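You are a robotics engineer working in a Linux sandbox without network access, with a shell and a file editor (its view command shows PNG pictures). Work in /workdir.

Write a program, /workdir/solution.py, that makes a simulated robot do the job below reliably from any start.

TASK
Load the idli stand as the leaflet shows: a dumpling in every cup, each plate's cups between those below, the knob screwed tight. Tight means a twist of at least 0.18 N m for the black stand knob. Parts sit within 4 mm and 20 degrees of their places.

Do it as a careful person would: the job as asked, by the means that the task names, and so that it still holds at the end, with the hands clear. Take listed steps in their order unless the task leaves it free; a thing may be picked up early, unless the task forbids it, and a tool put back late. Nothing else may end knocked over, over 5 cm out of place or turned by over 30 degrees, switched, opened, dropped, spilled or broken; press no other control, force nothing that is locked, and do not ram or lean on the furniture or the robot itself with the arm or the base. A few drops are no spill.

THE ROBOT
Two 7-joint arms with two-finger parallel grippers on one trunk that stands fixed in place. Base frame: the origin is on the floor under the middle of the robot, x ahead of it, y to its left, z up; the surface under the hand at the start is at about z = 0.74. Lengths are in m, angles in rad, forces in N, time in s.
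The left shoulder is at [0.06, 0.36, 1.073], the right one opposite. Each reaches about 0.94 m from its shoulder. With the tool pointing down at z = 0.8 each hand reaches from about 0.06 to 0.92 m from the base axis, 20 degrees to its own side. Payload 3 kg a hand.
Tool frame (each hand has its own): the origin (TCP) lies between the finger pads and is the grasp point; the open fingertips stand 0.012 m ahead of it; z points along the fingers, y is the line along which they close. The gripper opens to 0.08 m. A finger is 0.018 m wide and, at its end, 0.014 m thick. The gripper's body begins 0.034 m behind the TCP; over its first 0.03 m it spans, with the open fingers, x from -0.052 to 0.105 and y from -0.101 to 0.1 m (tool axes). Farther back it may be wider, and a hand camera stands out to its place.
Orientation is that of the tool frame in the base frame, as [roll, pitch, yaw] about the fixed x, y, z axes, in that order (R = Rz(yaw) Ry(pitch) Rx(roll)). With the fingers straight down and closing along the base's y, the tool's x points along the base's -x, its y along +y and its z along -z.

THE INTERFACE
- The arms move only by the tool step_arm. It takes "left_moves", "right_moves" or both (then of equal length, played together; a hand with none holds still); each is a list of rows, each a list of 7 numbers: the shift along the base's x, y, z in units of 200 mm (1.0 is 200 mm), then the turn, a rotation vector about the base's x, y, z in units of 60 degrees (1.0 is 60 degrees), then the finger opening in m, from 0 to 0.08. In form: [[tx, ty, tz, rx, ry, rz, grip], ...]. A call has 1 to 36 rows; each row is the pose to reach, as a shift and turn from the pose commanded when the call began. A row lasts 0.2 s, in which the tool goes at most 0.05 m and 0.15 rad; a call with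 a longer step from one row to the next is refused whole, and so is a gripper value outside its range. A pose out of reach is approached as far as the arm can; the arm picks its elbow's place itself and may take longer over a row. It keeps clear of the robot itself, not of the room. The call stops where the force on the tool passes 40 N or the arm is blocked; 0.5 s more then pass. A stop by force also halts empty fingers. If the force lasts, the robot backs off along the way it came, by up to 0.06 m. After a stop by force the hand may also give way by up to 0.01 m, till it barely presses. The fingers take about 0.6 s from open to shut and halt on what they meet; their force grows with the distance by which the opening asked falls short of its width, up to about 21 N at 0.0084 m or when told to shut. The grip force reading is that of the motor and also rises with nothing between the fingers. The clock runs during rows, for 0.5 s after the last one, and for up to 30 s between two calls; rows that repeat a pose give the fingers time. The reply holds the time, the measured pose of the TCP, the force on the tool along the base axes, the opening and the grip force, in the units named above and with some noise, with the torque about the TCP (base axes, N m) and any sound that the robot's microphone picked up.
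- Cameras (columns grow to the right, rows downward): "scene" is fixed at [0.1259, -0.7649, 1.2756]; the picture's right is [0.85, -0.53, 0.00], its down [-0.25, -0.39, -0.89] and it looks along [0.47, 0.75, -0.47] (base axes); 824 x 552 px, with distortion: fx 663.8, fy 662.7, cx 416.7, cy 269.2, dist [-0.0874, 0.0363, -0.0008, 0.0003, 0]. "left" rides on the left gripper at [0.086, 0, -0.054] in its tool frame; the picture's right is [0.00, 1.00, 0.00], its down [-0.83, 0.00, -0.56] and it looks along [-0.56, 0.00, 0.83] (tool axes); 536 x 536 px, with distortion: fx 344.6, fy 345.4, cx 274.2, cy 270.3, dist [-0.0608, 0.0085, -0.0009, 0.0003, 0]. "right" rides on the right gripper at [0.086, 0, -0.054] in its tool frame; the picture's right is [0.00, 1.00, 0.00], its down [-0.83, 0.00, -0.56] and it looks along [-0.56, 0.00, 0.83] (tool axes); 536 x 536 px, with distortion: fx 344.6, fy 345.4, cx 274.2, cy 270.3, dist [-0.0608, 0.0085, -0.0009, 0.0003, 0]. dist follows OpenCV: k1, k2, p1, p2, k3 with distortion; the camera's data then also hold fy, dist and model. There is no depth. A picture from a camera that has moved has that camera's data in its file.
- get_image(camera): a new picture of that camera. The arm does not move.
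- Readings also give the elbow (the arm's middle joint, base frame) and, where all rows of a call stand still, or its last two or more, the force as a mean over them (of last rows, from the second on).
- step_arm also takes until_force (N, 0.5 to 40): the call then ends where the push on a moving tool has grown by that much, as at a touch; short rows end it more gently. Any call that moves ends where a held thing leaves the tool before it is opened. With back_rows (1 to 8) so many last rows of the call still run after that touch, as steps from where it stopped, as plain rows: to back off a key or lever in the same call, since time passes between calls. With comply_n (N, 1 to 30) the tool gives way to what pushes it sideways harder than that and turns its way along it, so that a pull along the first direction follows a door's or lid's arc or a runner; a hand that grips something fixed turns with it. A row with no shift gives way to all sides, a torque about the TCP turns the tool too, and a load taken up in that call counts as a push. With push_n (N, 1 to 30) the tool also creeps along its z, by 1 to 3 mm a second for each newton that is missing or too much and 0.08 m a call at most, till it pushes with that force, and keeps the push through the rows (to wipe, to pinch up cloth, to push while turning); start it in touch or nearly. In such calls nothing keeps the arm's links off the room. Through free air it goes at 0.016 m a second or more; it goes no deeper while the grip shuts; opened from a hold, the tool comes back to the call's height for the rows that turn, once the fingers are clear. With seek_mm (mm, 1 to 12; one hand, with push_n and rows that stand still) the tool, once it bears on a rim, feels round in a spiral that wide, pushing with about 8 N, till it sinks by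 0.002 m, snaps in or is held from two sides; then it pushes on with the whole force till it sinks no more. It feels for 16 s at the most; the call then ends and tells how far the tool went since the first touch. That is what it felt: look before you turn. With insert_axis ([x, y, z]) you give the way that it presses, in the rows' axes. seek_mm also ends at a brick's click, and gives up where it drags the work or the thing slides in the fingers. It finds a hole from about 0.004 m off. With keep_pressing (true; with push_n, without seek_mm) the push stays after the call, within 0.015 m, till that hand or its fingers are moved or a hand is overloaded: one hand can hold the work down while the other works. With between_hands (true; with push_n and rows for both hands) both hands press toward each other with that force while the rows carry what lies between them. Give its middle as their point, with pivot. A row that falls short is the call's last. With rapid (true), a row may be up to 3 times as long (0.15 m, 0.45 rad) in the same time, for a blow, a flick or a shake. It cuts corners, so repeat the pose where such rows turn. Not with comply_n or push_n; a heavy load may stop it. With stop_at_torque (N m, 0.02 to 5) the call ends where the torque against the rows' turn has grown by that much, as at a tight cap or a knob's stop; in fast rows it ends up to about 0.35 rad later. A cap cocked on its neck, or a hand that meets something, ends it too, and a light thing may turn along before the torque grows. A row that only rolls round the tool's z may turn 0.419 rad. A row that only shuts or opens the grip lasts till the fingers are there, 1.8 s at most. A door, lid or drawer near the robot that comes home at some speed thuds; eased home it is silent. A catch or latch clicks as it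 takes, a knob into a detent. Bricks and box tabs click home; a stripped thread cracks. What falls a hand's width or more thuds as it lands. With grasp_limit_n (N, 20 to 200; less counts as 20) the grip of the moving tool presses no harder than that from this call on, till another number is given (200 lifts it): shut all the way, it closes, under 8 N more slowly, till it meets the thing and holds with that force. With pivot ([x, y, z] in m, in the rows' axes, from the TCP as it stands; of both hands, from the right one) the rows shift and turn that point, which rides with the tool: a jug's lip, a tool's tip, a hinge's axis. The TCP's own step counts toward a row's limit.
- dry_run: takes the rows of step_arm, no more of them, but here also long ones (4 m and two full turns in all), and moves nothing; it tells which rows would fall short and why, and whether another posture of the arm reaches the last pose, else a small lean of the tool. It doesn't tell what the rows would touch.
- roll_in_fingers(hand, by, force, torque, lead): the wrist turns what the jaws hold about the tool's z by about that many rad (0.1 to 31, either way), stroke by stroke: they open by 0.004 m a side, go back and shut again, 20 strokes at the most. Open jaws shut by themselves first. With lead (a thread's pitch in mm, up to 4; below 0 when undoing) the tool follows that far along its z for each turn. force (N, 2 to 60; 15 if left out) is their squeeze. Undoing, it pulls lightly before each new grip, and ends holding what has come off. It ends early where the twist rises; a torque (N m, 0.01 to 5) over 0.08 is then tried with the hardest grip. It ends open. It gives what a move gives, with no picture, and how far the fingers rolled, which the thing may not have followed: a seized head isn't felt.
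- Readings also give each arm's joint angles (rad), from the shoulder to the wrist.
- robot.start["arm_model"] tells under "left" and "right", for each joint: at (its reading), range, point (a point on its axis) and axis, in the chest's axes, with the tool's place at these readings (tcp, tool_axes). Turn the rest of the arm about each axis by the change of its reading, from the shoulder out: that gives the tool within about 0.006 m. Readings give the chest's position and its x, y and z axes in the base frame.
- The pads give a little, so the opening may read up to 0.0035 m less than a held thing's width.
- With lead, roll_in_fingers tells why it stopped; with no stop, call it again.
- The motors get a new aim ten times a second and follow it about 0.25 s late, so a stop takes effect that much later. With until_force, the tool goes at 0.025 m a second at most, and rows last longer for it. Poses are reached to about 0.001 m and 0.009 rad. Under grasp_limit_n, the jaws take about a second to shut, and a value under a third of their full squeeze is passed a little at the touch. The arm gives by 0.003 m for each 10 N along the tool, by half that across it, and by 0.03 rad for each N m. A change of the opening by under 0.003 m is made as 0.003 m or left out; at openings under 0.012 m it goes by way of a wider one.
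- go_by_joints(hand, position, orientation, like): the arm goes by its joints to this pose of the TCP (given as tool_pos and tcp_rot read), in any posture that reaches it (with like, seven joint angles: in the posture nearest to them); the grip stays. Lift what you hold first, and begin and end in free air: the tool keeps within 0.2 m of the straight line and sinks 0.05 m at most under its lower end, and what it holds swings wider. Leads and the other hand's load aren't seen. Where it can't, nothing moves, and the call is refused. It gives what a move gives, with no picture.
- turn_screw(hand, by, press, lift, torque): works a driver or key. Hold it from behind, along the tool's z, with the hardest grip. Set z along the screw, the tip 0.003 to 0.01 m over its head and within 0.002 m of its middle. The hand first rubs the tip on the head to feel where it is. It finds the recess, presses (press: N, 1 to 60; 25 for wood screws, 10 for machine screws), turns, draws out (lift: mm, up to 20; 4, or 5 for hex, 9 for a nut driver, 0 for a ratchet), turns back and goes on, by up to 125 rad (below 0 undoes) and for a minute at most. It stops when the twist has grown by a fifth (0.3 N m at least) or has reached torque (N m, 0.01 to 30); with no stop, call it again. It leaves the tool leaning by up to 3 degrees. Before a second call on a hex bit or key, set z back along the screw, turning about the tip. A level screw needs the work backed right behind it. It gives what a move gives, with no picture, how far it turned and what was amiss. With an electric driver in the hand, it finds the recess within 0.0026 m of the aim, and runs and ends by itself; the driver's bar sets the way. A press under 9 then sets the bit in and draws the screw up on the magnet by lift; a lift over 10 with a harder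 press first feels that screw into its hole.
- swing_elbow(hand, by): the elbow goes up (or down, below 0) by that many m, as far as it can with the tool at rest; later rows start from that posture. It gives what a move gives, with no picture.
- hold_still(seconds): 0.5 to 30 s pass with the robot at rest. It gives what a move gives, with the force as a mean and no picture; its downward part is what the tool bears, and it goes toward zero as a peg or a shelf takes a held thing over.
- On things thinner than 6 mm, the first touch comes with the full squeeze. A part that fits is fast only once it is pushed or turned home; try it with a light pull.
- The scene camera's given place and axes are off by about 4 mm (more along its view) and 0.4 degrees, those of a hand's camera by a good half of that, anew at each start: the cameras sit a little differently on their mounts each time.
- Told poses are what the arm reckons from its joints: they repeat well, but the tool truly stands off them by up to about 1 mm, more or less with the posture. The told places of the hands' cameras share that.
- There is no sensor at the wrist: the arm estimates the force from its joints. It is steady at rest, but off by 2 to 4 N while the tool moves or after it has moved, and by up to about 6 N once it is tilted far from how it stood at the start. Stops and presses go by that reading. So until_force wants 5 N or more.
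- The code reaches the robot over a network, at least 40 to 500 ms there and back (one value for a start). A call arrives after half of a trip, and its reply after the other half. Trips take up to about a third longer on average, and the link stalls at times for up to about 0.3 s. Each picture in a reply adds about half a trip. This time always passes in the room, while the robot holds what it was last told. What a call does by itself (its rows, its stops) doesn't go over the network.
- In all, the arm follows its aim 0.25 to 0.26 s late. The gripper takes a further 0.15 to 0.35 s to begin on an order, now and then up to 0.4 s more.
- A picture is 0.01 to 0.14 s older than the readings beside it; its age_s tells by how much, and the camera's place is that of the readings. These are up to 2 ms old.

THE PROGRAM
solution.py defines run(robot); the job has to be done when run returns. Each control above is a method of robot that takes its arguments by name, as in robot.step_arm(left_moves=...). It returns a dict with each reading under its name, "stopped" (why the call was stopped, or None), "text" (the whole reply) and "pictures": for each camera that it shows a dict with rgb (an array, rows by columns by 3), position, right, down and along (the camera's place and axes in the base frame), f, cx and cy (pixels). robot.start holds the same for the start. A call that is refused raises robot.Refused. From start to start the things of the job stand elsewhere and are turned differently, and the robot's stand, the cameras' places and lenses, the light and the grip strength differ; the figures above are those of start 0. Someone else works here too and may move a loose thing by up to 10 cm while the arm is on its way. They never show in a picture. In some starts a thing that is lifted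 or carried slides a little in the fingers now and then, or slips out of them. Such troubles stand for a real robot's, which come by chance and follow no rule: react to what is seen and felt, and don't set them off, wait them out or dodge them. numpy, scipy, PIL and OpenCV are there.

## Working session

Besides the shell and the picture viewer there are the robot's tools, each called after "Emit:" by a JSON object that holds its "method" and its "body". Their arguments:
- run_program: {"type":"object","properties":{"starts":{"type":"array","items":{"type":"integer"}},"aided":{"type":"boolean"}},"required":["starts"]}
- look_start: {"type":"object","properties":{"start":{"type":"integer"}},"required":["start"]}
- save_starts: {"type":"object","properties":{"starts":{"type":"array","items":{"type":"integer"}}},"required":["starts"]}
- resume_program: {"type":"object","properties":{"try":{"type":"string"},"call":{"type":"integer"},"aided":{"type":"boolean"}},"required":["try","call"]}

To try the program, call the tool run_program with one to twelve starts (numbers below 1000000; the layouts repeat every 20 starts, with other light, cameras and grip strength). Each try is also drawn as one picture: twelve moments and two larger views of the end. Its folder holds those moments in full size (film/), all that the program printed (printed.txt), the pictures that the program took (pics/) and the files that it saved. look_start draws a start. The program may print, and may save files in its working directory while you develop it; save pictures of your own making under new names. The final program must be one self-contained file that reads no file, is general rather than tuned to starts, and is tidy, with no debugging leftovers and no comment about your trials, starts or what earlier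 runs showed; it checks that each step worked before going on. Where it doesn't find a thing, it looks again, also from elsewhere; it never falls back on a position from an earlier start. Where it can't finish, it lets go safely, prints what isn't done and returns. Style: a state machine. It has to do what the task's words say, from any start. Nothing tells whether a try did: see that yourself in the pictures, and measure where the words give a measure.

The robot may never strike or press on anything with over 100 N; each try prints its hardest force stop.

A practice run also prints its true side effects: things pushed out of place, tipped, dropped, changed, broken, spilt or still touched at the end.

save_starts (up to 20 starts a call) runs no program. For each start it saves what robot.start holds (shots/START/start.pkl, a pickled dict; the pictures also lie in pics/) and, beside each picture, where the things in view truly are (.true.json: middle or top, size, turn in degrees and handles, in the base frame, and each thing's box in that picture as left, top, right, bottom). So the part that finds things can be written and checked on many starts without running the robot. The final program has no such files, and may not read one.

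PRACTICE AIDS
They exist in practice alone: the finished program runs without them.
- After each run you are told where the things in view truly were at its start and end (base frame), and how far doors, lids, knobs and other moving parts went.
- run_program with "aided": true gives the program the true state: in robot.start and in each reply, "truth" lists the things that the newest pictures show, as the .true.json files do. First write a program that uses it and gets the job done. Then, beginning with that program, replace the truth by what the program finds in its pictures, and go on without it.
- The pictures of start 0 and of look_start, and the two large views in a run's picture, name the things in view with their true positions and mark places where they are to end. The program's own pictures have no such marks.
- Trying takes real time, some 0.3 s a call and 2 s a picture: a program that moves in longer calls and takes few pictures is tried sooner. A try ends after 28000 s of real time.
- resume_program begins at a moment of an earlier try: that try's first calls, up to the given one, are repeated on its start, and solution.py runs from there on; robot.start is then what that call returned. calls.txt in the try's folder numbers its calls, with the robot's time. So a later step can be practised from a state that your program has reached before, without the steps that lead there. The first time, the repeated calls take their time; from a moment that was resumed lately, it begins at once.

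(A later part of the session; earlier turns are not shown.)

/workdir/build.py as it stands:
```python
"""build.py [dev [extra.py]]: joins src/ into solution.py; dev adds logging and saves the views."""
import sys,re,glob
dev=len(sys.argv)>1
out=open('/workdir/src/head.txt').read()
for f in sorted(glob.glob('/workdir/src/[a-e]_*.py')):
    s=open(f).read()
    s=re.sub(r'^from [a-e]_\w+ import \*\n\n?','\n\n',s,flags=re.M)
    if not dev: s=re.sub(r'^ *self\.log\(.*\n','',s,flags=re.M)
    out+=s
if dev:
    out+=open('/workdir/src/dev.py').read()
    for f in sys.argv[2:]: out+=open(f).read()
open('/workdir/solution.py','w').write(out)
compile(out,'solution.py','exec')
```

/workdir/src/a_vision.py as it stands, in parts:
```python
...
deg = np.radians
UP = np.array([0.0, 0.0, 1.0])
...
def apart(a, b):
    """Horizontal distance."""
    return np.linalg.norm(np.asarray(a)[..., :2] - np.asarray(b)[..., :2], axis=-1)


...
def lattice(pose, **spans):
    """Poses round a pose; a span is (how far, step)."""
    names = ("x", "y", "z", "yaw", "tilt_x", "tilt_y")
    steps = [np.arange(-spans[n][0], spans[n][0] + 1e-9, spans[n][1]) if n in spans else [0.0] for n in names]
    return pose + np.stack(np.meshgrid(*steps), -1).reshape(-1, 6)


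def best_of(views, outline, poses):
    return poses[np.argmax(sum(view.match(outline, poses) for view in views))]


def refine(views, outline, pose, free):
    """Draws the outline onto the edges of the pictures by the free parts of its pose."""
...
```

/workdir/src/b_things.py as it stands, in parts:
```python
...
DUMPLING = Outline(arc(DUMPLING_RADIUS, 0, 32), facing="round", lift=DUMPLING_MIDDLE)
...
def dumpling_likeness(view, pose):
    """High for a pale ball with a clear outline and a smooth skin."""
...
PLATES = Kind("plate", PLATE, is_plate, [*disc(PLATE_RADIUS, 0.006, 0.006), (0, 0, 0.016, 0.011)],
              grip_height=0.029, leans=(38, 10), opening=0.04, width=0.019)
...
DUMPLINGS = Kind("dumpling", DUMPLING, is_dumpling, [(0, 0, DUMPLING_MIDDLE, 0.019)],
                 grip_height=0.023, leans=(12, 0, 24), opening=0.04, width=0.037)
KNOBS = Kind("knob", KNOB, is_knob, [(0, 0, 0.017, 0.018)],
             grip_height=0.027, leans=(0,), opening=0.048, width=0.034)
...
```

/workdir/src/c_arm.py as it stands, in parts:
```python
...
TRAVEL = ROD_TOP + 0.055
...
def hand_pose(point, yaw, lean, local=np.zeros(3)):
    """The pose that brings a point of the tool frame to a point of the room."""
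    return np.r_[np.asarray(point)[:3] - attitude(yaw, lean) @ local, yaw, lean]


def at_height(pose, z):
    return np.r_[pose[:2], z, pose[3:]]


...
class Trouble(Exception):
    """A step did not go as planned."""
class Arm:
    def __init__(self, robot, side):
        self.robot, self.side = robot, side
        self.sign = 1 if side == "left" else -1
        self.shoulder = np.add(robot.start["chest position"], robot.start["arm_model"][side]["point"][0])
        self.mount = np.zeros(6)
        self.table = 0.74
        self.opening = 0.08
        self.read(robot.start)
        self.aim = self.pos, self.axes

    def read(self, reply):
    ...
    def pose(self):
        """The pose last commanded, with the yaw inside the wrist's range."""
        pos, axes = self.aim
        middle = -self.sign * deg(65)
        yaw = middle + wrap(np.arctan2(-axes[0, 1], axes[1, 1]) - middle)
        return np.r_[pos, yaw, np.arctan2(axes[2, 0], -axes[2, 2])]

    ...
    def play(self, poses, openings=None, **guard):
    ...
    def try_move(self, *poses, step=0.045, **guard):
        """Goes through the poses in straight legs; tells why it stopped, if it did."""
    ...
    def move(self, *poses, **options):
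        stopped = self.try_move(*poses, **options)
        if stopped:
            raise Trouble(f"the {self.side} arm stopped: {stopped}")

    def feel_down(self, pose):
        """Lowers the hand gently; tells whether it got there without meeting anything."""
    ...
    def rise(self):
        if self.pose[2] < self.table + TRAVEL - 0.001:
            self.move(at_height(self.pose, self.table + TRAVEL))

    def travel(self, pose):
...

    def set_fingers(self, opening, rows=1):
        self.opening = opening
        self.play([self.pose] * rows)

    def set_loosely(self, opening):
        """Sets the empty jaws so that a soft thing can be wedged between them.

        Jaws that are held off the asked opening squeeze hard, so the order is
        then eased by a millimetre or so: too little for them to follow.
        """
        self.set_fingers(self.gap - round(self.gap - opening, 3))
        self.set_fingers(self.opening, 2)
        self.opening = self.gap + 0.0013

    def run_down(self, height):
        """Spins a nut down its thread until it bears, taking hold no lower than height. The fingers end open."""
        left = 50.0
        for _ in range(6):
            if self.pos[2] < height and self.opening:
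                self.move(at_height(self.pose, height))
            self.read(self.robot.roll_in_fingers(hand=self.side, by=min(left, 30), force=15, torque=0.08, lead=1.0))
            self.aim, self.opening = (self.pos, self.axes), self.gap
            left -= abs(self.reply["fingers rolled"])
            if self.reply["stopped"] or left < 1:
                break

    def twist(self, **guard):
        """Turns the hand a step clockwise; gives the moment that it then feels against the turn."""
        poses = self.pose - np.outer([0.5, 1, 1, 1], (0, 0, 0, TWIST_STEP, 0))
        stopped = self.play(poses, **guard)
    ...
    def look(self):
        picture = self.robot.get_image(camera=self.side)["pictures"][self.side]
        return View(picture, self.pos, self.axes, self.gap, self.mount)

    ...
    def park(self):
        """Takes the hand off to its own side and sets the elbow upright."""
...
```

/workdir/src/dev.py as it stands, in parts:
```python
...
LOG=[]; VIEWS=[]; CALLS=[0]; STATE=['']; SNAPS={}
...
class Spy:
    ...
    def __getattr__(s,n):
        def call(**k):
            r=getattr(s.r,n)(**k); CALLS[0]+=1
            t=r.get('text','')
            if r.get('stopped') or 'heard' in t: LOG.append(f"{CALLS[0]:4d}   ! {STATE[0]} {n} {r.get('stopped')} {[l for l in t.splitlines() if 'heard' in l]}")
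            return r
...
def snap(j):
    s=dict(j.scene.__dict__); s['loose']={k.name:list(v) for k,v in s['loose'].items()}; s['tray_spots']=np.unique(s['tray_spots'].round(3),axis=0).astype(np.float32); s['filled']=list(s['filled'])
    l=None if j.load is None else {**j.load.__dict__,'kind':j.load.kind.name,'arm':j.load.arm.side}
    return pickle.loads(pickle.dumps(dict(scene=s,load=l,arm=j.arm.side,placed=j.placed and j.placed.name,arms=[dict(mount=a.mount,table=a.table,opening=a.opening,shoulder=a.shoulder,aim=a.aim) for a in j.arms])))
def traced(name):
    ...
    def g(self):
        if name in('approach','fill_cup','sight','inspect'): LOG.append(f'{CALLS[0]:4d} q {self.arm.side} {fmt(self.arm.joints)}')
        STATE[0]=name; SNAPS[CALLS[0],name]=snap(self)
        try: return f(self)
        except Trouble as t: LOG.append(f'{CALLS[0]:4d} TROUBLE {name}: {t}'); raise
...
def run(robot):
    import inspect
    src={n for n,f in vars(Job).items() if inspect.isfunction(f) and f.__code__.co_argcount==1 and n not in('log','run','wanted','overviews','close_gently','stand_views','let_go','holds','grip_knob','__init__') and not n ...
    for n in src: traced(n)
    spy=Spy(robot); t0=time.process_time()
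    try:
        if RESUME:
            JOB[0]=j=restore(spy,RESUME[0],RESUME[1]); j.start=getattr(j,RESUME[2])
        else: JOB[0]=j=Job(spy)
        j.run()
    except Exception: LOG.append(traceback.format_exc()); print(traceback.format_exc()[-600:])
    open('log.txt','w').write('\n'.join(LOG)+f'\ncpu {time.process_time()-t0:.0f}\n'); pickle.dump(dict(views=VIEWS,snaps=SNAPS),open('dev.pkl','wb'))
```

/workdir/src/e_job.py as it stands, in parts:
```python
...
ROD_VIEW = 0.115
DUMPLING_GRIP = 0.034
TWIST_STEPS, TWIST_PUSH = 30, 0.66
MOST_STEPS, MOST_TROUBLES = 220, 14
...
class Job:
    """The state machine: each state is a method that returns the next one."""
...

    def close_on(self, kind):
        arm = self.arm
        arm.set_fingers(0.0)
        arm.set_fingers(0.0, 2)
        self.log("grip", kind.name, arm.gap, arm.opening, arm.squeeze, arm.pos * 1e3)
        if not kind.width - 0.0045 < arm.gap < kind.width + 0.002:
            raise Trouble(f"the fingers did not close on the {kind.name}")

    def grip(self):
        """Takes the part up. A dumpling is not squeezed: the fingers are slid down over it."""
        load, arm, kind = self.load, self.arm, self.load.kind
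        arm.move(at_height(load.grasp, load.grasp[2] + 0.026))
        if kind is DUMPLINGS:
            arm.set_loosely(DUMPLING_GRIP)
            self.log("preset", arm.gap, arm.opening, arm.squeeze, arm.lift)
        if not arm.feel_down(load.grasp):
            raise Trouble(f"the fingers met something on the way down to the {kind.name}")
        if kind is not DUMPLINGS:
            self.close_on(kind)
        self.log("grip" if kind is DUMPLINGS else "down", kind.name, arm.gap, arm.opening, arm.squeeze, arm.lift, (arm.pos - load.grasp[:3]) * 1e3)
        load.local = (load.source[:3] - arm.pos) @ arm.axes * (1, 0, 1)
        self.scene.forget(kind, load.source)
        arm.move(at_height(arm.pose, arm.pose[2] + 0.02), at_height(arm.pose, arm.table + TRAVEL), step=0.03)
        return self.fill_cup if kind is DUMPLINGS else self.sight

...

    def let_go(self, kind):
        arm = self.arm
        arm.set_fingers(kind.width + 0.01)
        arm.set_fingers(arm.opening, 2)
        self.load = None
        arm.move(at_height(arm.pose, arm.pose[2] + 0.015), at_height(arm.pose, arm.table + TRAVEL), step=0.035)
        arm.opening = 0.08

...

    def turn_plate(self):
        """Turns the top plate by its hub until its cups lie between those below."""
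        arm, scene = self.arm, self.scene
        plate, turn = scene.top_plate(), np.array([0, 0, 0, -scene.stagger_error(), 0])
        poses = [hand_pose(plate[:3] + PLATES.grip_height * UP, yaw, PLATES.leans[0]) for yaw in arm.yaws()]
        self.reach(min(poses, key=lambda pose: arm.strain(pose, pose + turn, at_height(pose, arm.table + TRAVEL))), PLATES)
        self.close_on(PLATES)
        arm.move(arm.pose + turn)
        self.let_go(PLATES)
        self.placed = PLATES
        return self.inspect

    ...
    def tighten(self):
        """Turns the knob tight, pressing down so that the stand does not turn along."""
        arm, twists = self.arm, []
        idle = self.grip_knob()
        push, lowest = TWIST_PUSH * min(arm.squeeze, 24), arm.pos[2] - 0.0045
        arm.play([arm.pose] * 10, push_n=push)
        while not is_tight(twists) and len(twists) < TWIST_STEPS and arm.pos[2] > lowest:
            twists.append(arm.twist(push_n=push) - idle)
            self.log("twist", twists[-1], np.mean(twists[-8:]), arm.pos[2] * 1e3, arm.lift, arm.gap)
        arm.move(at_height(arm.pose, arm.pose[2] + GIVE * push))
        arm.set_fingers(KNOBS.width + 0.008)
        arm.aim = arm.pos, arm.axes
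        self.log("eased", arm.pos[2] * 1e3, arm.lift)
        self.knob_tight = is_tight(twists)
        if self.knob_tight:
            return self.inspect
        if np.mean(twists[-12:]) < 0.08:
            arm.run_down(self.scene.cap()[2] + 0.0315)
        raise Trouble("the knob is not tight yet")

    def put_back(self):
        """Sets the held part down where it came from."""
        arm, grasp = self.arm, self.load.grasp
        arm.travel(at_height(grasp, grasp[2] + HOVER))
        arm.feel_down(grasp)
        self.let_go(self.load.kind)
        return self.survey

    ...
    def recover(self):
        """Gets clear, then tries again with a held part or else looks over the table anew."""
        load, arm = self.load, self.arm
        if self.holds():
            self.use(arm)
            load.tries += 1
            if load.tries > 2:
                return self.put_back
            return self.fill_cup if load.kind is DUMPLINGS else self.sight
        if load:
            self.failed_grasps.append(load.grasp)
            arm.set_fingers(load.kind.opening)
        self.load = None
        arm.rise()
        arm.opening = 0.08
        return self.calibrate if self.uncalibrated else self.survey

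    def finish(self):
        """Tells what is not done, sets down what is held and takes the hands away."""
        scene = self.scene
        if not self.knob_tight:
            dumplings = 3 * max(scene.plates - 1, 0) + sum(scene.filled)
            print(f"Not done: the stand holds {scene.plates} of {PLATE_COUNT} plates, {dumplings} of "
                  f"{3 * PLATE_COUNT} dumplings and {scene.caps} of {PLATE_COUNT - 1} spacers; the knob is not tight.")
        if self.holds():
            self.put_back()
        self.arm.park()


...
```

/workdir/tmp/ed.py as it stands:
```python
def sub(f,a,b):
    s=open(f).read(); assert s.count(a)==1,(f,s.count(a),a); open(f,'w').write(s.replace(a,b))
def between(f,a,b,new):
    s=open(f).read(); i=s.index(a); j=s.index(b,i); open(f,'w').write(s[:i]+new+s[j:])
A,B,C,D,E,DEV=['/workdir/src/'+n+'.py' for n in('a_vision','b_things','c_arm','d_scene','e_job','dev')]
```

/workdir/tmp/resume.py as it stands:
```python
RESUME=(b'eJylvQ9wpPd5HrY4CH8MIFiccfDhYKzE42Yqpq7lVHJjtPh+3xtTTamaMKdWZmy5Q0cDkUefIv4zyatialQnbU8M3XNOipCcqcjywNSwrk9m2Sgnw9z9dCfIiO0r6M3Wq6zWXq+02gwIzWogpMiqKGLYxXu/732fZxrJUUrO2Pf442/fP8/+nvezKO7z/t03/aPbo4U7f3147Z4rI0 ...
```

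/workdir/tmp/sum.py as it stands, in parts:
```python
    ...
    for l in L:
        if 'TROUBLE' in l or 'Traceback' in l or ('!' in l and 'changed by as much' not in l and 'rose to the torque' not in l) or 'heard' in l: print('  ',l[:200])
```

```bash
cd /workdir && cat > tmp/x2.py <<'E'
def exp(self):
    load,arm,scene=self.load,self.arm,self.scene; R=self.robot
    arm.read(R.hold_still(seconds=0.5)); arm.opening=0.04
    top=at_height(load.grasp, load.grasp[2] + 0.026)
    arm.move(top)
    def st(n=3):
        o=[(arm.gap*1e3,arm.squeeze,'!'*bool(arm.reply['stopped']))]
        for k in range(n): arm.set_fingers(arm.opening,1); o.append((arm.gap*1e3,arm.squeeze,'!'*bool(arm.reply['stopped'])))
        return ' '.join('%.1f/%.1f%s'%x for x in o)
    def where():
        v=arm.look(); p=load.pose(); p=refine([v],DUMPLING,best_of([v],DUMPLING,lattice(p,x=(0.004,0.001),y=(0.004,0.001),z=(0.01,0.001))),[0,1,2])
        return ((p-load.pose())[:3]*1e3).round(1),round(float(dumpling_likeness(v,p)),2),[t['centre'] for t in R.get_image(camera='scene').get('truth',[]) if 'dump' in t['name'] and apart(t['centre'],arm.pos)<0.03],(arm.pos*1e3).round(1)
    for P in (38,38,39):
        arm.set_fingers(0.08); arm.set_fingers(0.044); arm.move(load.grasp)
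        arm.set_fingers(P/1e3); a=st(1); arm.set_fingers(arm.gap-0.002); self.log(P,a,'|',st(2))
        load.local = (load.source[:3] - load.grasp[:3]) @ arm.axes * (1, 0, 1)
        self.log('  at',*where())
        arm.try_move(at_height(arm.pose, arm.pose[2] + 0.02), at_height(arm.pose, arm.table + TRAVEL), step=0.03); self.log('  up',st(0),*where())
        p=arm.pose; arm.try_move(p+(0.05,-0.2,0,-1.5,0.17),p); self.log('  moved',st(0),*where())
        R.hold_still(seconds=15); self.log('  waited',st(1),*where())
        arm.try_move(at_height(load.grasp,load.grasp[2]+0.005)); arm.set_fingers(0.047); arm.move(top)
Job.exp=exp
E
python build.py dev tmp/x2.py tmp/resume.py
```

```text
(no output)
```

Emit:
{"method": "resume_program", "body": {"try": "030_start4", "call": 72, "aided": true}}

```text
start 4: the program ran to its end; ended at 273 s after 74 calls; force stops 0; side effects: none; picture: runs/033_start4/film.png
truly, at the start (base frame, m): idli stand middle [0.485, 0.162, 0.826], turned -93.0 degrees; idli plate middle [0.37, 0.526, 0.756], turned -90.0 degrees; rice dumpling middle [0.422, 0.399, 0.761], turned -90.0 degrees; rice dumpling middle [0.497, 0.399, 0.761], turned -40.0 degrees; rice dumpling middle [0.572, 0.399, 0.761], turned 10.0 degrees; steel spacer middle [0.332, 0.397, 0.754], turned -90.0 degrees; idli plate middle [0.368, -0.18, 0.756], turned -73.0 degrees; rice dumpling middle [0.417, -0.052, 0.761], turned -68.0 degrees; rice dumpling middle [0.492, -0.05, 0.761], turned -18.0 degrees; rice dumpling middle [0.567, -0.048, 0.761], turned 32.0 degrees; steel spacer middle [0.327, -0.052, 0.754], turned -88.0 degrees; idli plate middle [0.544, 0.526, 0.756], turned -60.0 degrees; rice dumpling middle [0.422, 0.329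, 0.761], turned -50.0 degrees; rice dumpling middle [0.497, 0.329, 0.761], turned 0.0 degrees; rice dumpling middle [0.572, 0.329, 0.761], turned 50.0 degrees; steel spacer middle [0.383, 0.256, 0.75], turned 165.0 degrees
truly, at the end (base frame, m): idli stand middle [0.484, 0.161, 0.826], turned -93.0 degrees; idli plate middle [0.37, 0.526, 0.756], turned -90.0 degrees; rice dumpling middle [0.422, 0.399, 0.761], turned -90.0 degrees; rice dumpling middle [0.497, 0.399, 0.761], turned -40.0 degrees; rice dumpling middle [0.572, 0.399, 0.761], turned 10.0 degrees; steel spacer middle [0.332, 0.397, 0.754], turned -90.0 degrees; idli plate middle [0.368, -0.18, 0.756], turned -73.0 degrees; rice dumpling middle [0.417, -0.052, 0.761], turned -68.0 degrees; rice dumpling middle [0.492, -0.05, 0.761], turned -18.0 degrees; rice dumpling middle [0.567, -0.048, 0.761], turned 32.0 degrees; steel spacer middle [0.327, -0.052, 0.754], turned -88.0 degrees; idli plate middle [0.484, 0.161, 0.77], turned -95.0 degrees; rice dumpling middle [0.422, 0.329, 0.761], turned -50.0 degrees; rice dumpling middle [0.497, 0.329, 0.761], turned 0.0 degrees; rice dumpling middle [0.572, 0.329, 0.761], turned 50.0 degrees; steel spacer middle [0.383, 0.256, 0.75], turned 165.0 degrees
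```

```bash
cd /workdir && cat runs/033_start4/log.txt | cut -c1-200
```

```text
  80   ! exp step_arm stopped in row 1 (left hand): the held thing left the tool; the commanded pose is now the measured one []
  82 38 38.1/0.1 38.1/0.1 | 35.5/1.1! 35.2/0.8 35.2/1.2
  84   at [1 -0.3 0.1] 0.79 [[0.497, 0.329, 0.761]] [496 330 767]
  87   up 35.2/1.3 [1 -0.5 -0.5] 0.59 [[0.497, 0.328, 0.96]] [496 329 967]
  91   moved 35.2/0.9 [1.1 -0.5 -0.8] 0.61 [[0.497, 0.329, 0.96]] [496 330 967]
  95   waited 35.2/0.9 35.2/1.1 [1.5 -0.6 -1.2] 0.61 [[0.497, 0.329, 0.96]] [496 329 967]
 104   ! exp step_arm stopped in row 1 (left hand): the held thing left the tool; the commanded pose is now the measured one []
 106 38 38.1/0.0 38.1/0.1 | 35.5/1.1! 35.2/0.9 35.2/1.2
 108   at [0.8 -0.4 0.2] 0.77 [[0.497, 0.329, 0.761]] [496 330 767]
 111   up 35.2/1.1 [0.7 -1.2 0.1] 0.58 [[0.496, 0.329, 0.961]] [496 330 966]
 115   moved 35.2/0.7 [0.3 -0.3 0.6] 0.47 [[0.497, 0.329, 0.961]] [497 329 967]
 119   waited 35.2/0.7 35.2/1.2 [0.7 -0.5 -0.3] 0.56 [[0.497, 0.329, 0.961]] [497 329 967]
 130 39 39.0/0.0 39.0/0.1 | 36.2/0.8 36.2/0.2 36.2/0.5
 132   at [-0.5 0.2 2.4] 0.76 [[0.497, 0.329, 0.761]] [496 330 766]
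 135   up 36.2/0.4 [0.4 -0.2 1.5] 0.61 [[0.497, 0.328, 0.961]] [496 329 967]
 139   moved 36.2/0.7 [-0.3 0.4 2.5] 0.63 [[0.497, 0.329, 0.961]] [496 329 966]
 143   waited 36.2/0.7 36.2/1.1 [-0.2 0.1 2.4] 0.6 [[0.497, 0.329, 0.961]] [496 330 966]
cpu 1
```

```bash
cd /workdir && cat > tmp/x2.py <<'E'
def exp(self):
    load,arm,scene=self.load,self.arm,self.scene; R=self.robot
    arm.read(R.hold_still(seconds=0.5)); arm.opening=0.044
    def st(n=3):
        o=[(arm.gap*1e3,arm.squeeze,'!'*bool(arm.reply['stopped']))]
        for k in range(n): arm.set_fingers(arm.opening,1); o.append((arm.gap*1e3,arm.squeeze,'!'*bool(arm.reply['stopped'])))
        return ' '.join('%.1f/%.1f%s'%x for x in o)
    def truth():
        return min([t['centre'] for t in R.get_image(camera='scene').get('truth',[]) if 'dump' in t['name']],key=lambda c:apart(c,arm.pos))
    src=load.source[:3].copy()
    for yaw,lean,h,P in ((-30,12,23,40),(-37,12,23,40),(-45,12,23,40),(-52,12,23,40),(-60,12,23,40),(-37,12,20,40),(-45,0,20,40),(-45,24,21,40),(-45,12,20,41),(-37,12,20,39),(-52,12,20,39)):
        g=hand_pose(src+h/1e3*UP,deg(yaw),deg(lean)); top=at_height(g,g[2]+0.028)
        arm.opening=0.08; arm.move(top); arm.set_fingers(0.044); arm.move(g)
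        arm.set_fingers(P/1e3); a=st(0); arm.set_fingers(arm.gap-0.002); b=st(2)
        arm.try_move(at_height(g,g[2]+0.012)); p=arm.pose; arm.try_move(p+(0,0,0.04,0,0),p,step=0.045); c=st(0); t=truth()
        self.log(yaw,lean,h,P,a,'|',b,'|',c,'lifted',(t[2]-0.761)*1e3,'of',(arm.pos[2]-g[2])*1e3)
        arm.try_move(at_height(g,g[2]+0.002)); arm.set_fingers(0.047); arm.move(top); src[:2]=truth()[:2]
Job.exp=exp
E
python build.py dev tmp/x2.py tmp/resume.py
```

```text
(no output)
```

Emit:
{"method": "resume_program", "body": {"try": "030_start4", "call": 72, "aided": true}}

```text
start 4: the program ran to its end; ended at 309 s after 155 calls; force stops 0; side effects: none; picture: runs/034_start4/film.png
truly, at the start (base frame, m): idli stand middle [0.485, 0.162, 0.826], turned -93.0 degrees; idli plate middle [0.37, 0.526, 0.756], turned -90.0 degrees; rice dumpling middle [0.422, 0.399, 0.761], turned -90.0 degrees; rice dumpling middle [0.497, 0.399, 0.761], turned -40.0 degrees; rice dumpling middle [0.572, 0.399, 0.761], turned 10.0 degrees; steel spacer middle [0.332, 0.397, 0.754], turned -90.0 degrees; idli plate middle [0.368, -0.18, 0.756], turned -73.0 degrees; rice dumpling middle [0.417, -0.052, 0.761], turned -68.0 degrees; rice dumpling middle [0.492, -0.05, 0.761], turned -18.0 degrees; rice dumpling middle [0.567, -0.048, 0.761], turned 32.0 degrees; steel spacer middle [0.327, -0.052, 0.754], turned -88.0 degrees; idli plate middle [0.544, 0.526, 0.756], turned -60.0 degrees; rice dumpling middle [0.422, 0.329, 0.761], turned -50.0 degrees; rice dumpling middle [0.497, 0.329, 0.761], turned 0.0 degrees; rice dumpling middle [0.572, 0.329, 0.761], turned 50.0 degrees; steel spacer middle [0.383, 0.256, 0.75], turned 165.0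 degrees
truly, at the end (base frame, m): idli stand middle [0.484, 0.161, 0.826], turned -93.0 degrees; idli plate middle [0.37, 0.526, 0.756], turned -90.0 degrees; rice dumpling middle [0.422, 0.399, 0.761], turned -90.0 degrees; rice dumpling middle [0.497, 0.399, 0.761], turned -40.0 degrees; rice dumpling middle [0.572, 0.399, 0.761], turned 10.0 degrees; steel spacer middle [0.332, 0.397, 0.754], turned -90.0 degrees; idli plate middle [0.368, -0.18, 0.756], turned -73.0 degrees; rice dumpling middle [0.417, -0.052, 0.761], turned -68.0 degrees; rice dumpling middle [0.492, -0.05, 0.761], turned -18.0 degrees; rice dumpling middle [0.567, -0.048, 0.761], turned 32.0 degrees; steel spacer middle [0.327, -0.052, 0.754], turned -88.0 degrees; idli plate middle [0.484, 0.161, 0.77], turned -95.0 degrees; rice dumpling middle [0.422, 0.329, 0.761], turned -50.0 degrees; rice dumpling middle [0.496, 0.326, 0.761], turned 0.0 degrees; rice dumpling middle [0.572, 0.329, 0.761], turned 50.0 degrees; steel spacer middle [0.383, 0.256, 0.75], turned 165.0 degrees
```

```bash
cd /workdir && cat runs/034_start4/log.txt | cut -c1-200
```

```text
  83 -30 12 23 40 40.0/0.0 | 37.1/0.2 37.1/0.1 37.1/0.5 | 37.1/0.6 lifted 13 of 12.84
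  97 -37 12 23 40 40.0/0.1 | 37.1/0.5 37.1/0.1 37.1/0.4 | 37.1/0.0 lifted 12 of 12.74
 111 -45 12 23 40 40.0/0.0 | 37.1/0.1 37.1/0.0 37.1/0.0 | 37.1/0.0 lifted 0 of 11.94
 125 -52 12 23 40 40.0/0.1 | 37.1/0.6 37.1/0.1 37.1/0.1 | 37.1/0.4 lifted 11 of 11.74
 139 -60 12 23 40 40.0/0.1 | 37.1/0.3 37.1/0.7 37.1/0.9 | 37.1/0.4 lifted 12 of 12.34
 153 -37 12 20 40 40.0/0.0 | 37.1/0.7 37.1/0.2 37.1/0.4 | 37.1/0.3 lifted 11 of 12.04
 167 -45 0 20 40 40.0/0.1 | 37.1/0.1 37.1/0.0 37.1/0.2 | 37.1/0.0 lifted 0 of 12.64
 181 -45 24 21 40 40.0/0.2 | 37.1/0.1 37.1/0.0 37.1/0.0 | 37.1/0.0 lifted 0 of 12.24
 195 -45 12 20 41 41.0/0.0 | 38.1/0.1 38.1/0.0 38.1/0.0 | 38.1/0.1 lifted 0 of 12.74
 209 -37 12 20 39 39.0/0.1 | 36.2/0.5 36.2/0.6 36.2/0.6 | 36.2/1.1 lifted 12 of 12.94
 223 -52 12 20 39 39.0/0.1 | 36.2/1.1 36.2/0.7 36.2/0.9 | 36.2/0.1 lifted 12 of 12.34
cpu 1
```

```bash
cd /workdir && cat > tmp/x2.py <<'E'
def exp(self):
    load,arm,scene=self.load,self.arm,self.scene; R=self.robot
    arm.read(R.hold_still(seconds=0.5)); arm.opening=0.044
    def st(n=3):
        o=[(arm.gap*1e3,arm.squeeze,'!'*bool(arm.reply['stopped']))]
        for k in range(n): arm.set_fingers(arm.opening,1); o.append((arm.gap*1e3,arm.squeeze,'!'*bool(arm.reply['stopped'])))
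        return ' '.join('%.1f/%.1f%s'%x for x in o)
    def truth():
        return min([t for t in R.get_image(camera='scene').get('truth',[]) if 'dump' in t['name']],key=lambda c:apart(c['centre'],arm.pos))
    src=load.source[:3].copy(); t=truth()
    for yaw,lean,h,P in ((-45,12,21,39),(-45,0,21,39),(-43,24,21,39),(-30,12,21,39),(-45,12,21,38),(-40,12,21,38),(-35,12,21,38)):
        g=hand_pose(src+h/1e3*UP,deg(yaw+t['yaw']),deg(lean)); top=at_height(g,g[2]+0.028)
        arm.opening=0.08; arm.move(top); arm.set_fingers(0.044); arm.move(g)
        arm.set_fingers(P/1e3); a=st(0); arm.set_fingers(arm.gap-0.002); b=st(5)
        arm.try_move(at_height(g,g[2]+0.012)); p=arm.pose; q=p+(0,0,0.14,0,0); arm.play([q,q,p+(0,0,.005,0,0),p]*3,rapid=True); c=st(0); t=truth()
        self.log(yaw,lean,h,P,a,'|',b,'|',c,'lifted',(t['centre'][2]-0.761)*1e3,'of',(arm.pos[2]-g[2])*1e3,t['yaw'],t['tilt'])
        arm.try_move(at_height(g,g[2]+0.002)); arm.set_fingers(0.047); arm.move(top); t=truth(); src[:2]=t['centre'][:2]
Job.exp=exp
E
python build.py dev tmp/x2.py tmp/resume.py
```

```text
(no output)
```

Emit:
{"method": "resume_program", "body": {"try": "030_start4", "call": 72, "aided": true}}

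```text
start 4: the program ran to its end; ended at 1218 s after 467 calls; force stops 3, the hardest at 40 N; side effects: dumpling is still touched; picture: runs/035_start4/film.png
truly, at the start (base frame, m): idli stand middle [0.485, 0.162, 0.826], turned -93.0 degrees; idli plate middle [0.37, 0.526, 0.756], turned -90.0 degrees; rice dumpling middle [0.422, 0.399, 0.761], turned -90.0 degrees; rice dumpling middle [0.497, 0.399, 0.761], turned -40.0 degrees; rice dumpling middle [0.572, 0.399, 0.761], turned 10.0 degrees; steel spacer middle [0.332, 0.397, 0.754], turned -90.0 degrees; idli plate middle [0.368, -0.18, 0.756], turned -73.0 degrees; rice dumpling middle [0.417, -0.052, 0.761], turned -68.0 degrees; rice dumpling middle [0.492, -0.05, 0.761], turned -18.0 degrees; rice dumpling middle [0.567, -0.048, 0.761], turned 32.0 degrees; steel spacer middle [0.327, -0.052, 0.754], turned -88.0 degrees; idli plate middle [0.544, 0.526, 0.756], turned -60.0 degrees; rice dumpling middle [0.422, 0.329, 0.761], turned -50.0 degrees; rice dumpling middle [0.497, 0.329, 0.761], turned 0.0 degrees; rice dumpling middle [0.572, 0.329, 0.761], turned 50.0 degrees; steel spacer middle [0.383, 0.256, 0.75], turned 165.0 degrees
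truly, at the end (base frame, m): idli stand middle [0.484, 0.161, 0.826], turned -93.0 degrees; idli plate middle [0.37, 0.526, 0.756], turned -90.0 degrees; rice dumpling middle [0.422, 0.399, 0.761], turned -90.0 degrees; rice dumpling middle [0.495, 0.399, 0.761], turned -38.0 degrees; rice dumpling middle [0.572, 0.399, 0.761], turned 10.0 degrees; steel spacer middle [0.332, 0.397, 0.754], turned -90.0 degrees; idli plate middle [0.368, -0.18, 0.756], turned -73.0 degrees; rice dumpling middle [0.417, -0.052, 0.761], turned -68.0 degrees; rice dumpling middle [0.492, -0.05, 0.761], turned -18.0 degrees; rice dumpling middle [0.567, -0.048, 0.761], turned 32.0 degrees; steel spacer middle [0.327, -0.052, 0.754], turned -88.0 degrees; idli plate middle [0.484, 0.161, 0.77], turned -95.0 degrees; rice dumpling middle [0.42, 0.33, 0.761], turned -48.0 degrees; rice dumpling middle [0.451, 0.31, 0.761], turned -110.0 degrees; rice dumpling middle [0.571, 0.33, 0.761], turned 47.0 degrees; steel spacer middle [0.383, 0.256, 0.75], turned 165.0 degrees
exp: the left arm stopped: stopped in row 1 (left hand): the force on the tool passed its limit at 40 N (the readings are from after the stop); the commanded pose is now the measured one
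grip: the fingers met something on the way down to the dumpling
grip: the fingers met something on the way down to the dumpling
grip: the fingers met something on the way down to the dumpling
grip: the fingers met something on the way down to the dumpling
grip: the fingers met something on the way down to the dumpling
grip: the fingers met something on the way down to the dumpling
grip: the fingers met something on the way down to the dumpling
grip: the fingers met something on the way down to the dumpling
grip: the fingers met something on the way down to the dumpling
grip: the fingers met something on the way down to the dumpling
grip: the fingers met something on the way down to the dumpling
grip: the fingers met something on the way down to the dumpling
grip: the fingers met something on the way down to the dumpling
grip: the fingers met something on the way down to the dumpling
Not done: the stand holds 1 of 4 plates, 0 of 12 dumplings and 0 of 3 spacers; the knob is not tight.
```

```bash
cd /workdir && cat runs/035_start4/log.txt | cut -c1-200
```

```text
  87 -45 12 21 39 39.0/0.0 | 36.2/0.2 36.2/0.1 36.2/0.2 36.2/0.5 36.2/0.7 36.2/0.6 | 36.2/1.2 lifted 10 of 12.44 0 1
 104 -45 0 21 39 39.0/0.0 | 36.2/0.6 36.2/0.1 36.2/0.7 36.2/1.2 36.2/0.2 36.2/0.1 | 36.2/0.5 lifted 11 of 12.54 0 1
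 120   ! exp step_arm stopped in row 5 (left hand): the force on the tool passed its limit at 40 N (the readings are from after the stop); the commanded pose is now the measured one []
 121 -43 24 21 39 39.0/0.1 | 36.2/0.1 36.2/0.0 36.2/0.6 36.2/0.3 36.2/0.6 36.2/0.5 | 35.8/0.1! lifted 0 of 26.64 -98 167
 122   ! exp step_arm stopped in row 1 (left hand): the force on the tool passed its limit at 40 N (the readings are from after the stop); the commanded pose is now the measured one []
 128   ! exp step_arm stopped in row 1 (left hand): the force on the tool passed its limit at 40 N (the readings are from after the stop); the commanded pose is now the measured one []
 128 TROUBLE exp: the left arm stopped: stopped in row 1 (left hand): the force on the tool passed its limit at 40 N (the readings are from after the stop); the commanded pose is now the measured one
 147 survey {'plate': 3, 'spacer': 3, 'dumpling': 12, 'knob': 1} [0.484 0.159 0.74] 0.643
 147 q right [0.218 0.012 0.241 2.07 0.187 1.43 0.4]
 149 inspect None dz 0.3266 yaw -5.188 at [484 161] [0.729] [0.113 0.0452 0.0257] off [0 0 0] collar 0.2682 knob 0.1809 0000
 149 q right [0.508 0.433 0.431 1.78 -0.164 1.11 0.216]
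 152 approach dumpling right [0.486 0.0299 0.744 0] [45 12] 45 [0.533 2.12 0 0]
 155 preset 0.0339 0.0352 0 1.5
 156   ! grip step_arm stopped in row 5 (right hand): the force on the tool changed by as much as was asked; the commanded pose now lies on the row's line, as far along as the tool got []
 157   ! grip step_arm stopped in row 2 (right hand): the force on the tool changed by as much as was asked; the commanded pose now lies on the row's line, as far along as the tool got []
 157 TROUBLE grip: the fingers met something on the way down to the dumpling
 176 survey {'plate': 3, 'spacer': 3, 'dumpling': 12, 'knob': 1} [0.485 0.165 0.74] 0.643
 176 q left [0.068 0.028 0.396 2.06 0.173 1.44 0.41]
 178 inspect None dz -0.6007 yaw -4.86 at [484 161] [0.845] [0.222 0.3 0.376] off [0 0 0] collar 0.1227 knob 0.0221 0000
 178 q left [0.07 -0.154 0.328 2.52 -0.042 0.892 -0.539]
 181 approach dumpling left [0.451 0.31 0.744 0] [-35 12] -35 [1.44 -1.91 0 0]
 184 preset 0.0339 0.0352 0.1 0.3
 185   ! grip step_arm stopped in row 5 (left hand): the force on the tool changed by as much as was asked; the commanded pose now lies on the row's line, as far along as the tool got []
 186   ! grip step_arm stopped in row 2 (left hand): the force on the tool changed by as much as was asked; the commanded pose now lies on the row's line, as far along as the tool got []
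 186 TROUBLE grip: the fingers met something on the way down to the dumpling
 205 survey {'plate': 3, 'spacer': 3, 'dumpling': 12, 'knob': 1} [0.484 0.159 0.74] 0.643
 205 q right [0.339 0.026 0.122 2.06 0.182 1.45 0.405]
 207 inspect None dz 0.1686 yaw -5.193 at [484 161] [0.741] [0.0958 0.114 0.0461] off [0 0 0] collar 0.2002 knob 0.2014 0000
 207 q right [0.6 0.424 0.328 1.77 -0.127 1.12 0.188]
 210 approach dumpling right [0.484 0.0297 0.744 0] [-20 12] -20 [0.559 0.641 0 0]
 213 preset 0.0339 0.0352 0 2.7
 214   ! grip step_arm stopped in row 5 (right hand): the force on the tool changed by as much as was asked; the commanded pose now lies on the row's line, as far along as the tool got []
 215   ! grip step_arm stopped in row 2 (right hand): the force on the tool changed by as much as was asked; the commanded pose now lies on the row's line, as far along as the tool got []
 215 TROUBLE grip: the fingers met something on the way down to the dumpling
 234 survey {'plate': 3, 'spacer': 3, 'dumpling': 12, 'knob': 1} [0.484 0.164 0.74] 0.643
 234 q left [0.178 0.014 0.283 2.07 0.178 1.44 0.41]
 236 inspect None dz -0.5317 yaw -4.89 at [484 161] [0.843] [0.247 0.317 0.427] off [0 0 0] collar 0.07599 knob 0.04386 0000
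 236 q left [0.176 -0.162 0.22 2.53 -0.052 0.885 -0.529]
 239 approach dumpling left [0.42 0.331 0.744 0] [-30 12] -30 [0.118 -0.82 0 0]
 242 preset 0.0339 0.0352 0 0.6
 243   ! grip step_arm stopped in row 5 (left hand): the force on the tool changed by as much as was asked; the commanded pose now lies on the row's line, as far along as the tool got []
 244   ! grip step_arm stopped in row 2 (left hand): the force on the tool changed by as much as was asked; the commanded pose now lies on the row's line, as far along as the tool got []
 244 TROUBLE grip: the fingers met something on the way down to the dumpling
 263 survey {'plate': 3, 'spacer': 3, 'dumpling': 12, 'knob': 1} [0.484 0.159 0.74] 0.643
 263 q right [0.527 0.021 -0.066 2.06 0.182 1.44 0.405]
 265 inspect None dz 0.4613 yaw -5.209 at [485 161] [0.73] [0.127 0.128 0.0544] off [0 0 0] collar 0.1929 knob 0.2595 0000
 265 q right [0.808 0.398 0.093 1.78 -0.024 1.1 0.127]
 268 approach dumpling right [0.484 0.0286 0.744 0] [85 12] 85 [0.592 0.662 0 0]
 271 preset 0.0339 0.0352 0.1 0.9
 272   ! grip step_arm stopped in row 5 (right hand): the force on the tool changed by as much as was asked; the commanded pose now lies on the row's line, as far along as the tool got []
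 273   ! grip step_arm stopped in row 2 (right hand): the force on the tool changed by as much as was asked; the commanded pose now lies on the row's line, as far along as the tool got []
 273 TROUBLE grip: the fingers met something on the way down to the dumpling
 293 survey {'plate': 3, 'spacer': 3, 'dumpling': 12, 'knob': 1} [0.485 0.165 0.74] 0.643
 293 q left [0.304 0.017 0.155 2.07 0.187 1.44 0.398]
 295 inspect None dz -0.5171 yaw -4.849 at [484 161] [0.837] [0.209 0.331 0.363] off [0 0 0] collar 0.1086 knob 0.0203 0000
 295 q left [0.291 -0.152 0.105 2.52 -0.075 0.895 -0.522]
 298 approach dumpling left [0.572 0.33 0.744 0] [-25 12] -25 [-0.188 -0.0257 0 0]
 301 preset 0.0339 0.0352 0.1 0.8
 302   ! grip step_arm stopped in row 5 (left hand): the force on the tool changed by as much as was asked; the commanded pose now lies on the row's line, as far along as the tool got []
 303   ! grip step_arm stopped in row 2 (left hand): the force on the tool changed by as much as was asked; the commanded pose now lies on the row's line, as far along as the tool got []
 303 TROUBLE grip: the fingers met something on the way down to the dumpling
 322 survey {'plate': 3, 'spacer': 3, 'dumpling': 12, 'knob': 1} [0.484 0.159 0.74] 0.643
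 322 q right [0.063 0.016 0.398 2.07 0.178 1.43 0.403]
 324 inspect None dz 0.2717 yaw -5.224 at [484 161] [0.722] [0.0753 0.0758 0.047] off [0 0 0] collar 0.1243 knob 0.252 0000
 324 q right [0.367 0.468 0.597 1.77 -0.265 1.13 0.279]
 327 approach dumpling right [0.414 0.0174 0.744 0] [45 12] 45 [1.07 -0.156 0 0]
 330 preset 0.0339 0.0352 0.2 2.8
 331   ! grip step_arm stopped in row 5 (right hand): the force on the tool changed by as much as was asked; the commanded pose now lies on the row's line, as far along as the tool got []
 332   ! grip step_arm stopped in row 2 (right hand): the force on the tool changed by as much as was asked; the commanded pose now lies on the row's line, as far along as the tool got []
 332 TROUBLE grip: the fingers met something on the way down to the dumpling
 351 survey {'plate': 3, 'spacer': 3, 'dumpling': 12, 'knob': 1} [0.484 0.165 0.74] 0.643
 351 q left [0.426 0.017 0.033 2.07 0.185 1.44 0.396]
 353 inspect None dz -0.6591 yaw -4.849 at [484 161] [0.844] [0.211 0.357 0.356] off [0 0 0] collar 0.1206 knob 0.008407 0000
 353 q left [0.405 -0.15 -0.01 2.52 -0.101 0.892 -0.501]
 356 approach dumpling left [0.571 0.33 0.744 0] [30 0] 30 [-0.81 -1.25 0 0]
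 359 preset 0.0339 0.0352 0.1 0.2
 360   ! grip step_arm stopped in row 5 (left hand): the force on the tool changed by as much as was asked; the commanded pose now lies on the row's line, as far along as the tool got []
 361   ! grip step_arm stopped in row 2 (left hand): the force on the tool changed by as much as was asked; the commanded pose now lies on the row's line, as far along as the tool got []
 361 TROUBLE grip: the fingers met something on the way down to the dumpling
 381 survey {'plate': 3, 'spacer': 3, 'dumpling': 12, 'knob': 1} [0.484 0.159 0.74] 0.643
 381 q right [0.164 0.019 0.295 2.06 0.178 1.44 0.405]
 383 inspect None dz 0.4931 yaw -5.184 at [484 161] [0.746] [0.0866 0.074 0.0228] off [0 0 0] collar 0.0644 knob 0.1891 0000
 383 q right [0.473 0.443 0.475 1.77 -0.199 1.12 0.243]
 386 approach dumpling right [0.414 0.0162 0.744 0] [130 12] 130 [1.38 0.256 0 0]
 389 preset 0.0339 0.0352 0.2 1.2
 390   ! grip step_arm stopped in row 5 (right hand): the force on the tool changed by as much as was asked; the commanded pose now lies on the row's line, as far along as the tool got []
 391   ! grip step_arm stopped in row 2 (right hand): the force on the tool changed by as much as was asked; the commanded pose now lies on the row's line, as far along as the tool got []
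 391 TROUBLE grip: the fingers met something on the way down to the dumpling
 410 survey {'plate': 3, 'spacer': 3, 'dumpling': 12, 'knob': 1} [0.484 0.165 0.74] 0.643
 410 q left [0.096 0.017 0.367 2.07 0.178 1.44 0.407]
 412 inspect None dz -0.5403 yaw -4.867 at [484 161] [0.839] [0.175 0.355 0.42] off [0 0 0] collar 0.09413 knob 0.03337 0000
 412 q left [0.099 -0.159 0.298 2.52 -0.038 0.887 -0.539]
 415 approach dumpling left [0.497 0.4 0.744 0] [5 12] 5 [-0.297 -1.54 0 0]
 418 preset 0.0339 0.0352 0 -0.7
 419   ! grip step_arm stopped in row 5 (left hand): the force on the tool changed by as much as was asked; the commanded pose now lies on the row's line, as far along as the tool got []
 420   ! grip step_arm stopped in row 2 (left hand): the force on the tool changed by as much as was asked; the commanded pose now lies on the row's line, as far along as the tool got []
 420 TROUBLE grip: the fingers met something on the way down to the dumpling
 439 survey {'plate': 3, 'spacer': 3, 'dumpling': 12, 'knob': 1} [0.484 0.159 0.74] 0.643
 439 q right [0.133 0.021 0.326 2.06 0.18 1.44 0.401]
 441 inspect None dz 0.4947 yaw -5.171 at [485 161] [0.73] [0.105 0.105 0.0198] off [0 0 0] collar 0.1488 knob 0.1686 0000
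 441 q right [0.45 0.447 0.501 1.77 -0.209 1.13 0.239]
 445 approach dumpling left [0.415 0.0156 0.744 0] [-95 12] -95 [1.56 1.08 0.05 0]
 448 preset 0.0339 0.0352 0.1 0.9
 449   ! grip step_arm stopped in row 5 (left hand): the force on the tool changed by as much as was asked; the commanded pose now lies on the row's line, as far along as the tool got []
 450   ! grip step_arm stopped in row 2 (left hand): the force on the tool changed by as much as was asked; the commanded pose now lies on the row's line, as far along as the tool got []
 450 TROUBLE grip: the fingers met something on the way down to the dumpling
 469 survey {'plate': 3, 'spacer': 3, 'dumpling': 12, 'knob': 1} [0.484 0.159 0.74] 0.643
 469 q right [0.199 0.019 0.262 2.06 0.178 1.44 0.393]
 471 inspect None dz 0.6326 yaw -5.186 at [484 161] [0.723] [0.0729 0.043 0.0357] off [0 0 0] collar 0.109 knob 0.1889 0000
 471 q right [0.497 0.436 0.447 1.77 -0.185 1.12 0.22]
 474 approach dumpling right [0.415 0.0157 0.744 0] [5 12] 5 [0.932 -0.0614 0 0]
 477 preset 0.0339 0.0352 0 1.9
 478   ! grip step_arm stopped in row 5 (right hand): the force on the tool changed by as much as was asked; the commanded pose now lies on the row's line, as far along as the tool got []
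 479   ! grip step_arm stopped in row 2 (right hand): the force on the tool changed by as much as was asked; the commanded pose now lies on the row's line, as far along as the tool got []
 479 TROUBLE grip: the fingers met something on the way down to the dumpling
 498 survey {'plate': 3, 'spacer': 3, 'dumpling': 12, 'knob': 1} [0.485 0.165 0.74] 0.643
 498 q left [0.353 0.026 0.106 2.05 0.178 1.45 0.401]
 500 inspect None dz -0.4401 yaw -4.86 at [484 161] [0.838] [0.265 0.306 0.388] off [0 0 0] collar 0.06886 knob 0.03526 0000
 500 q left [0.339 -0.15 0.059 2.52 -0.094 0.89 -0.497]
 503 approach dumpling left [0.496 0.4 0.744 0] [45 12] 45 [-0.689 -1.21 0 0]
 506 preset 0.0339 0.0352 0 -0.1
 507   ! grip step_arm stopped in row 5 (left hand): the force on the tool changed by as much as was asked; the commanded pose now lies on the row's line, as far along as the tool got []
 508   ! grip step_arm stopped in row 2 (left hand): the force on the tool changed by as much as was asked; the commanded pose now lies on the row's line, as far along as the tool got []
 508 TROUBLE grip: the fingers met something on the way down to the dumpling
 527 survey {'plate': 3, 'spacer': 3, 'dumpling': 12, 'knob': 1} [0.484 0.159 0.74] 0.643
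 527 q right [0.361 0.016 0.098 2.07 0.18 1.44 0.407]
 529 inspect None dz 0.4779 yaw -5.232 at [484 161] [0.696] [0.166 0.0901 0.0641] off [0 0 0] collar 0.1539 knob 0.2392 0000
 529 q right [0.618 0.415 0.309 1.78 -0.115 1.11 0.188]
 532 approach dumpling right [0.565 0.0206 0.744 0] [35 12] 35 [-0.0944 1.13 0 0]
 535 preset 0.0339 0.0352 0 2.7
 536   ! grip step_arm stopped in row 5 (right hand): the force on the tool changed by as much as was asked; the commanded pose now lies on the row's line, as far along as the tool got []
 537   ! grip step_arm stopped in row 2 (right hand): the force on the tool changed by as much as was asked; the commanded pose now lies on the row's line, as far along as the tool got []
 537 TROUBLE grip: the fingers met something on the way down to the dumpling
cpu 446
```

```bash
cd /workdir && PYTHONPATH=tmp python - <<'E'
from ed import *
between(C,'    def set_fingers','    def run_down','''    def set_fingers(self, opening, rows=1):
        self.opening = opening
        self.play([self.pose] * rows)

    def close_firmly(self):
        self.gripping = True
        self.set_fingers(0.0)
        self.set_fingers(0.0, 2)

    def close_softly(self, width):
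        """Closes on a soft thing of this width.

        Jaws that are held off the asked opening squeeze hard. So they first go
        just short of the thing, and are then asked for a step of 2 mm, which
        they make as 3 mm: they press lightly and are past the asked opening.
        """
        self.gripping = True
        self.set_fingers(width + 0.001)
        self.set_fingers(self.opening)
        self.set_fingers(self.gap - 0.002)
        self.set_fingers(self.opening, 2)

    def loosen(self):
        if self.gripping:
            self.set_fingers(self.gap + 0.01)
            self.set_fingers(self.opening, 2)
            self.gripping = False

''')
sub(C,'''        self.opening = 0.08
        self.read(robot.start)''','''        self.opening, self.gripping = 0.08, False
        self.read(robot.start)''')
sub(C,'''            self.aim, self.opening = (self.pos, self.axes), self.gap
''','''            self.aim, self.opening, self.gripping = (self.pos, self.axes), self.gap, False
''')
sub(C,'if self.pos[2] < height and self.opening:','if self.pos[2] < height and not self.gripping:')
sub(B,'grip_height=0.023, leans=(12, 0, 24), opening=0.04, width=0.037','grip_height=0.021, leans=(12, 0, 24), opening=0.044, width=0.038')
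sub(E,'DUMPLING_GRIP = 0.034\n','')
between(E,'    def close_on','        load.local = (load.source','''    def close_on(self, kind):
        arm = self.arm
        if kind is DUMPLINGS:
            arm.close_softly(kind.width)
        else:
            arm.close_firmly()
        self.log("grip", kind.name, arm.gap, arm.opening, arm.squeeze, arm.pos * 1e3)
        if not kind.width - 0.0045 < arm.gap < kind.width + (-0.001 if kind is DUMPLINGS else 0.002):
            raise Trouble(f"the fingers did not close on the {kind.name}")

    def grip(self):
        load, arm, kind = self.load, self.arm, self.load.kind
        arm.move(at_height(load.grasp, load.grasp[2] + 0.028))
        if not arm.feel_down(load.grasp):
            raise Trouble(f"the fingers met something on the way down to the {kind.name}")
        self.close_on(kind)
''')
between(E,'    def let_go','    def turn_plate','''    def let_go(self):
        """Opens the fingers, if they are closed, and takes the hand straight up."""
        arm = self.arm
        arm.loosen()
        self.load = None
        arm.rise()
        arm.opening = 0.08

    def release(self):
        self.placed = self.load.kind
        self.let_go()
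        return self.inspect

''')
sub(C,'''        if self.pose[2] < self.table + TRAVEL - 0.001:
            self.move(at_height(self.pose, self.table + TRAVEL))
''','''        """Straight up to the height that clears the rod, the first of it slowly."""
        height = self.table + TRAVEL
        if self.pose[2] < height - 0.001:
            self.move(at_height(self.pose, min(self.pose[2] + 0.02, height)), at_height(self.pose, height), step=0.033)
''')
sub(E,'''        arm.move(at_height(arm.pose, arm.pose[2] + 0.02), at_height(arm.pose, arm.table + TRAVEL), step=0.03)
''','''        arm.rise()
''')
sub(E,'self.let_go(PLATES)','self.let_go()')
sub(E,'self.let_go(self.load.kind)','self.let_go()')
sub(E,'''        arm.set_fingers(KNOBS.width + 0.008)
''','''        arm.loosen()
''')
sub(E,'''            arm.set_fingers(load.kind.opening)
        self.load = None
        arm.rise()
        arm.opening = 0.08
''','''        self.let_go()
''')
sub(E,'''            self.put_back()
        self.arm.park()''','''            self.put_back()
        self.let_go()
        self.arm.park()''')
sub(DEV,"opening=a.opening,","opening=a.opening,gripping=a.gripping,")
sub(DEV,"j.start=getattr(j,RESUME[2])","j.start=getattr(j,RESUME[2])\n            if RESUME[2]=='exp': j.run=j.exp")
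sub(DEV,"if name in('approach','fill_cup','sight','inspect'): LOG","if name in('approach',): LOG")
sub(DEV,"if r.get('stopped') or 'heard' in t:","if r.get('stopped') or 'heard' in t or 'out of reach' in t or n=='go_by_joints':")
sub(DEV,"if 'heard' in l]","if 'heard' in l or 'out of reach' in l]")
E
sed -i "s/and 'rose to the torque' not in l) or 'heard' in l/and 'rose to the torque' not in l and 'go_by_joints None []' not in l) or 'heard' in l/; s/'rose to the torque' not in l and 'go_by_joints None \[\]'/'rose to the torque' not in l and 'go_by_joints None'/" tmp/sum.py; grep -n "go_by" tmp/sum.py | cut -c1-60; python build.py dev && echo ok
```

```text
16:        if 'TROUBLE' in l or 'Traceback' in l or ('!' in 
ok
```

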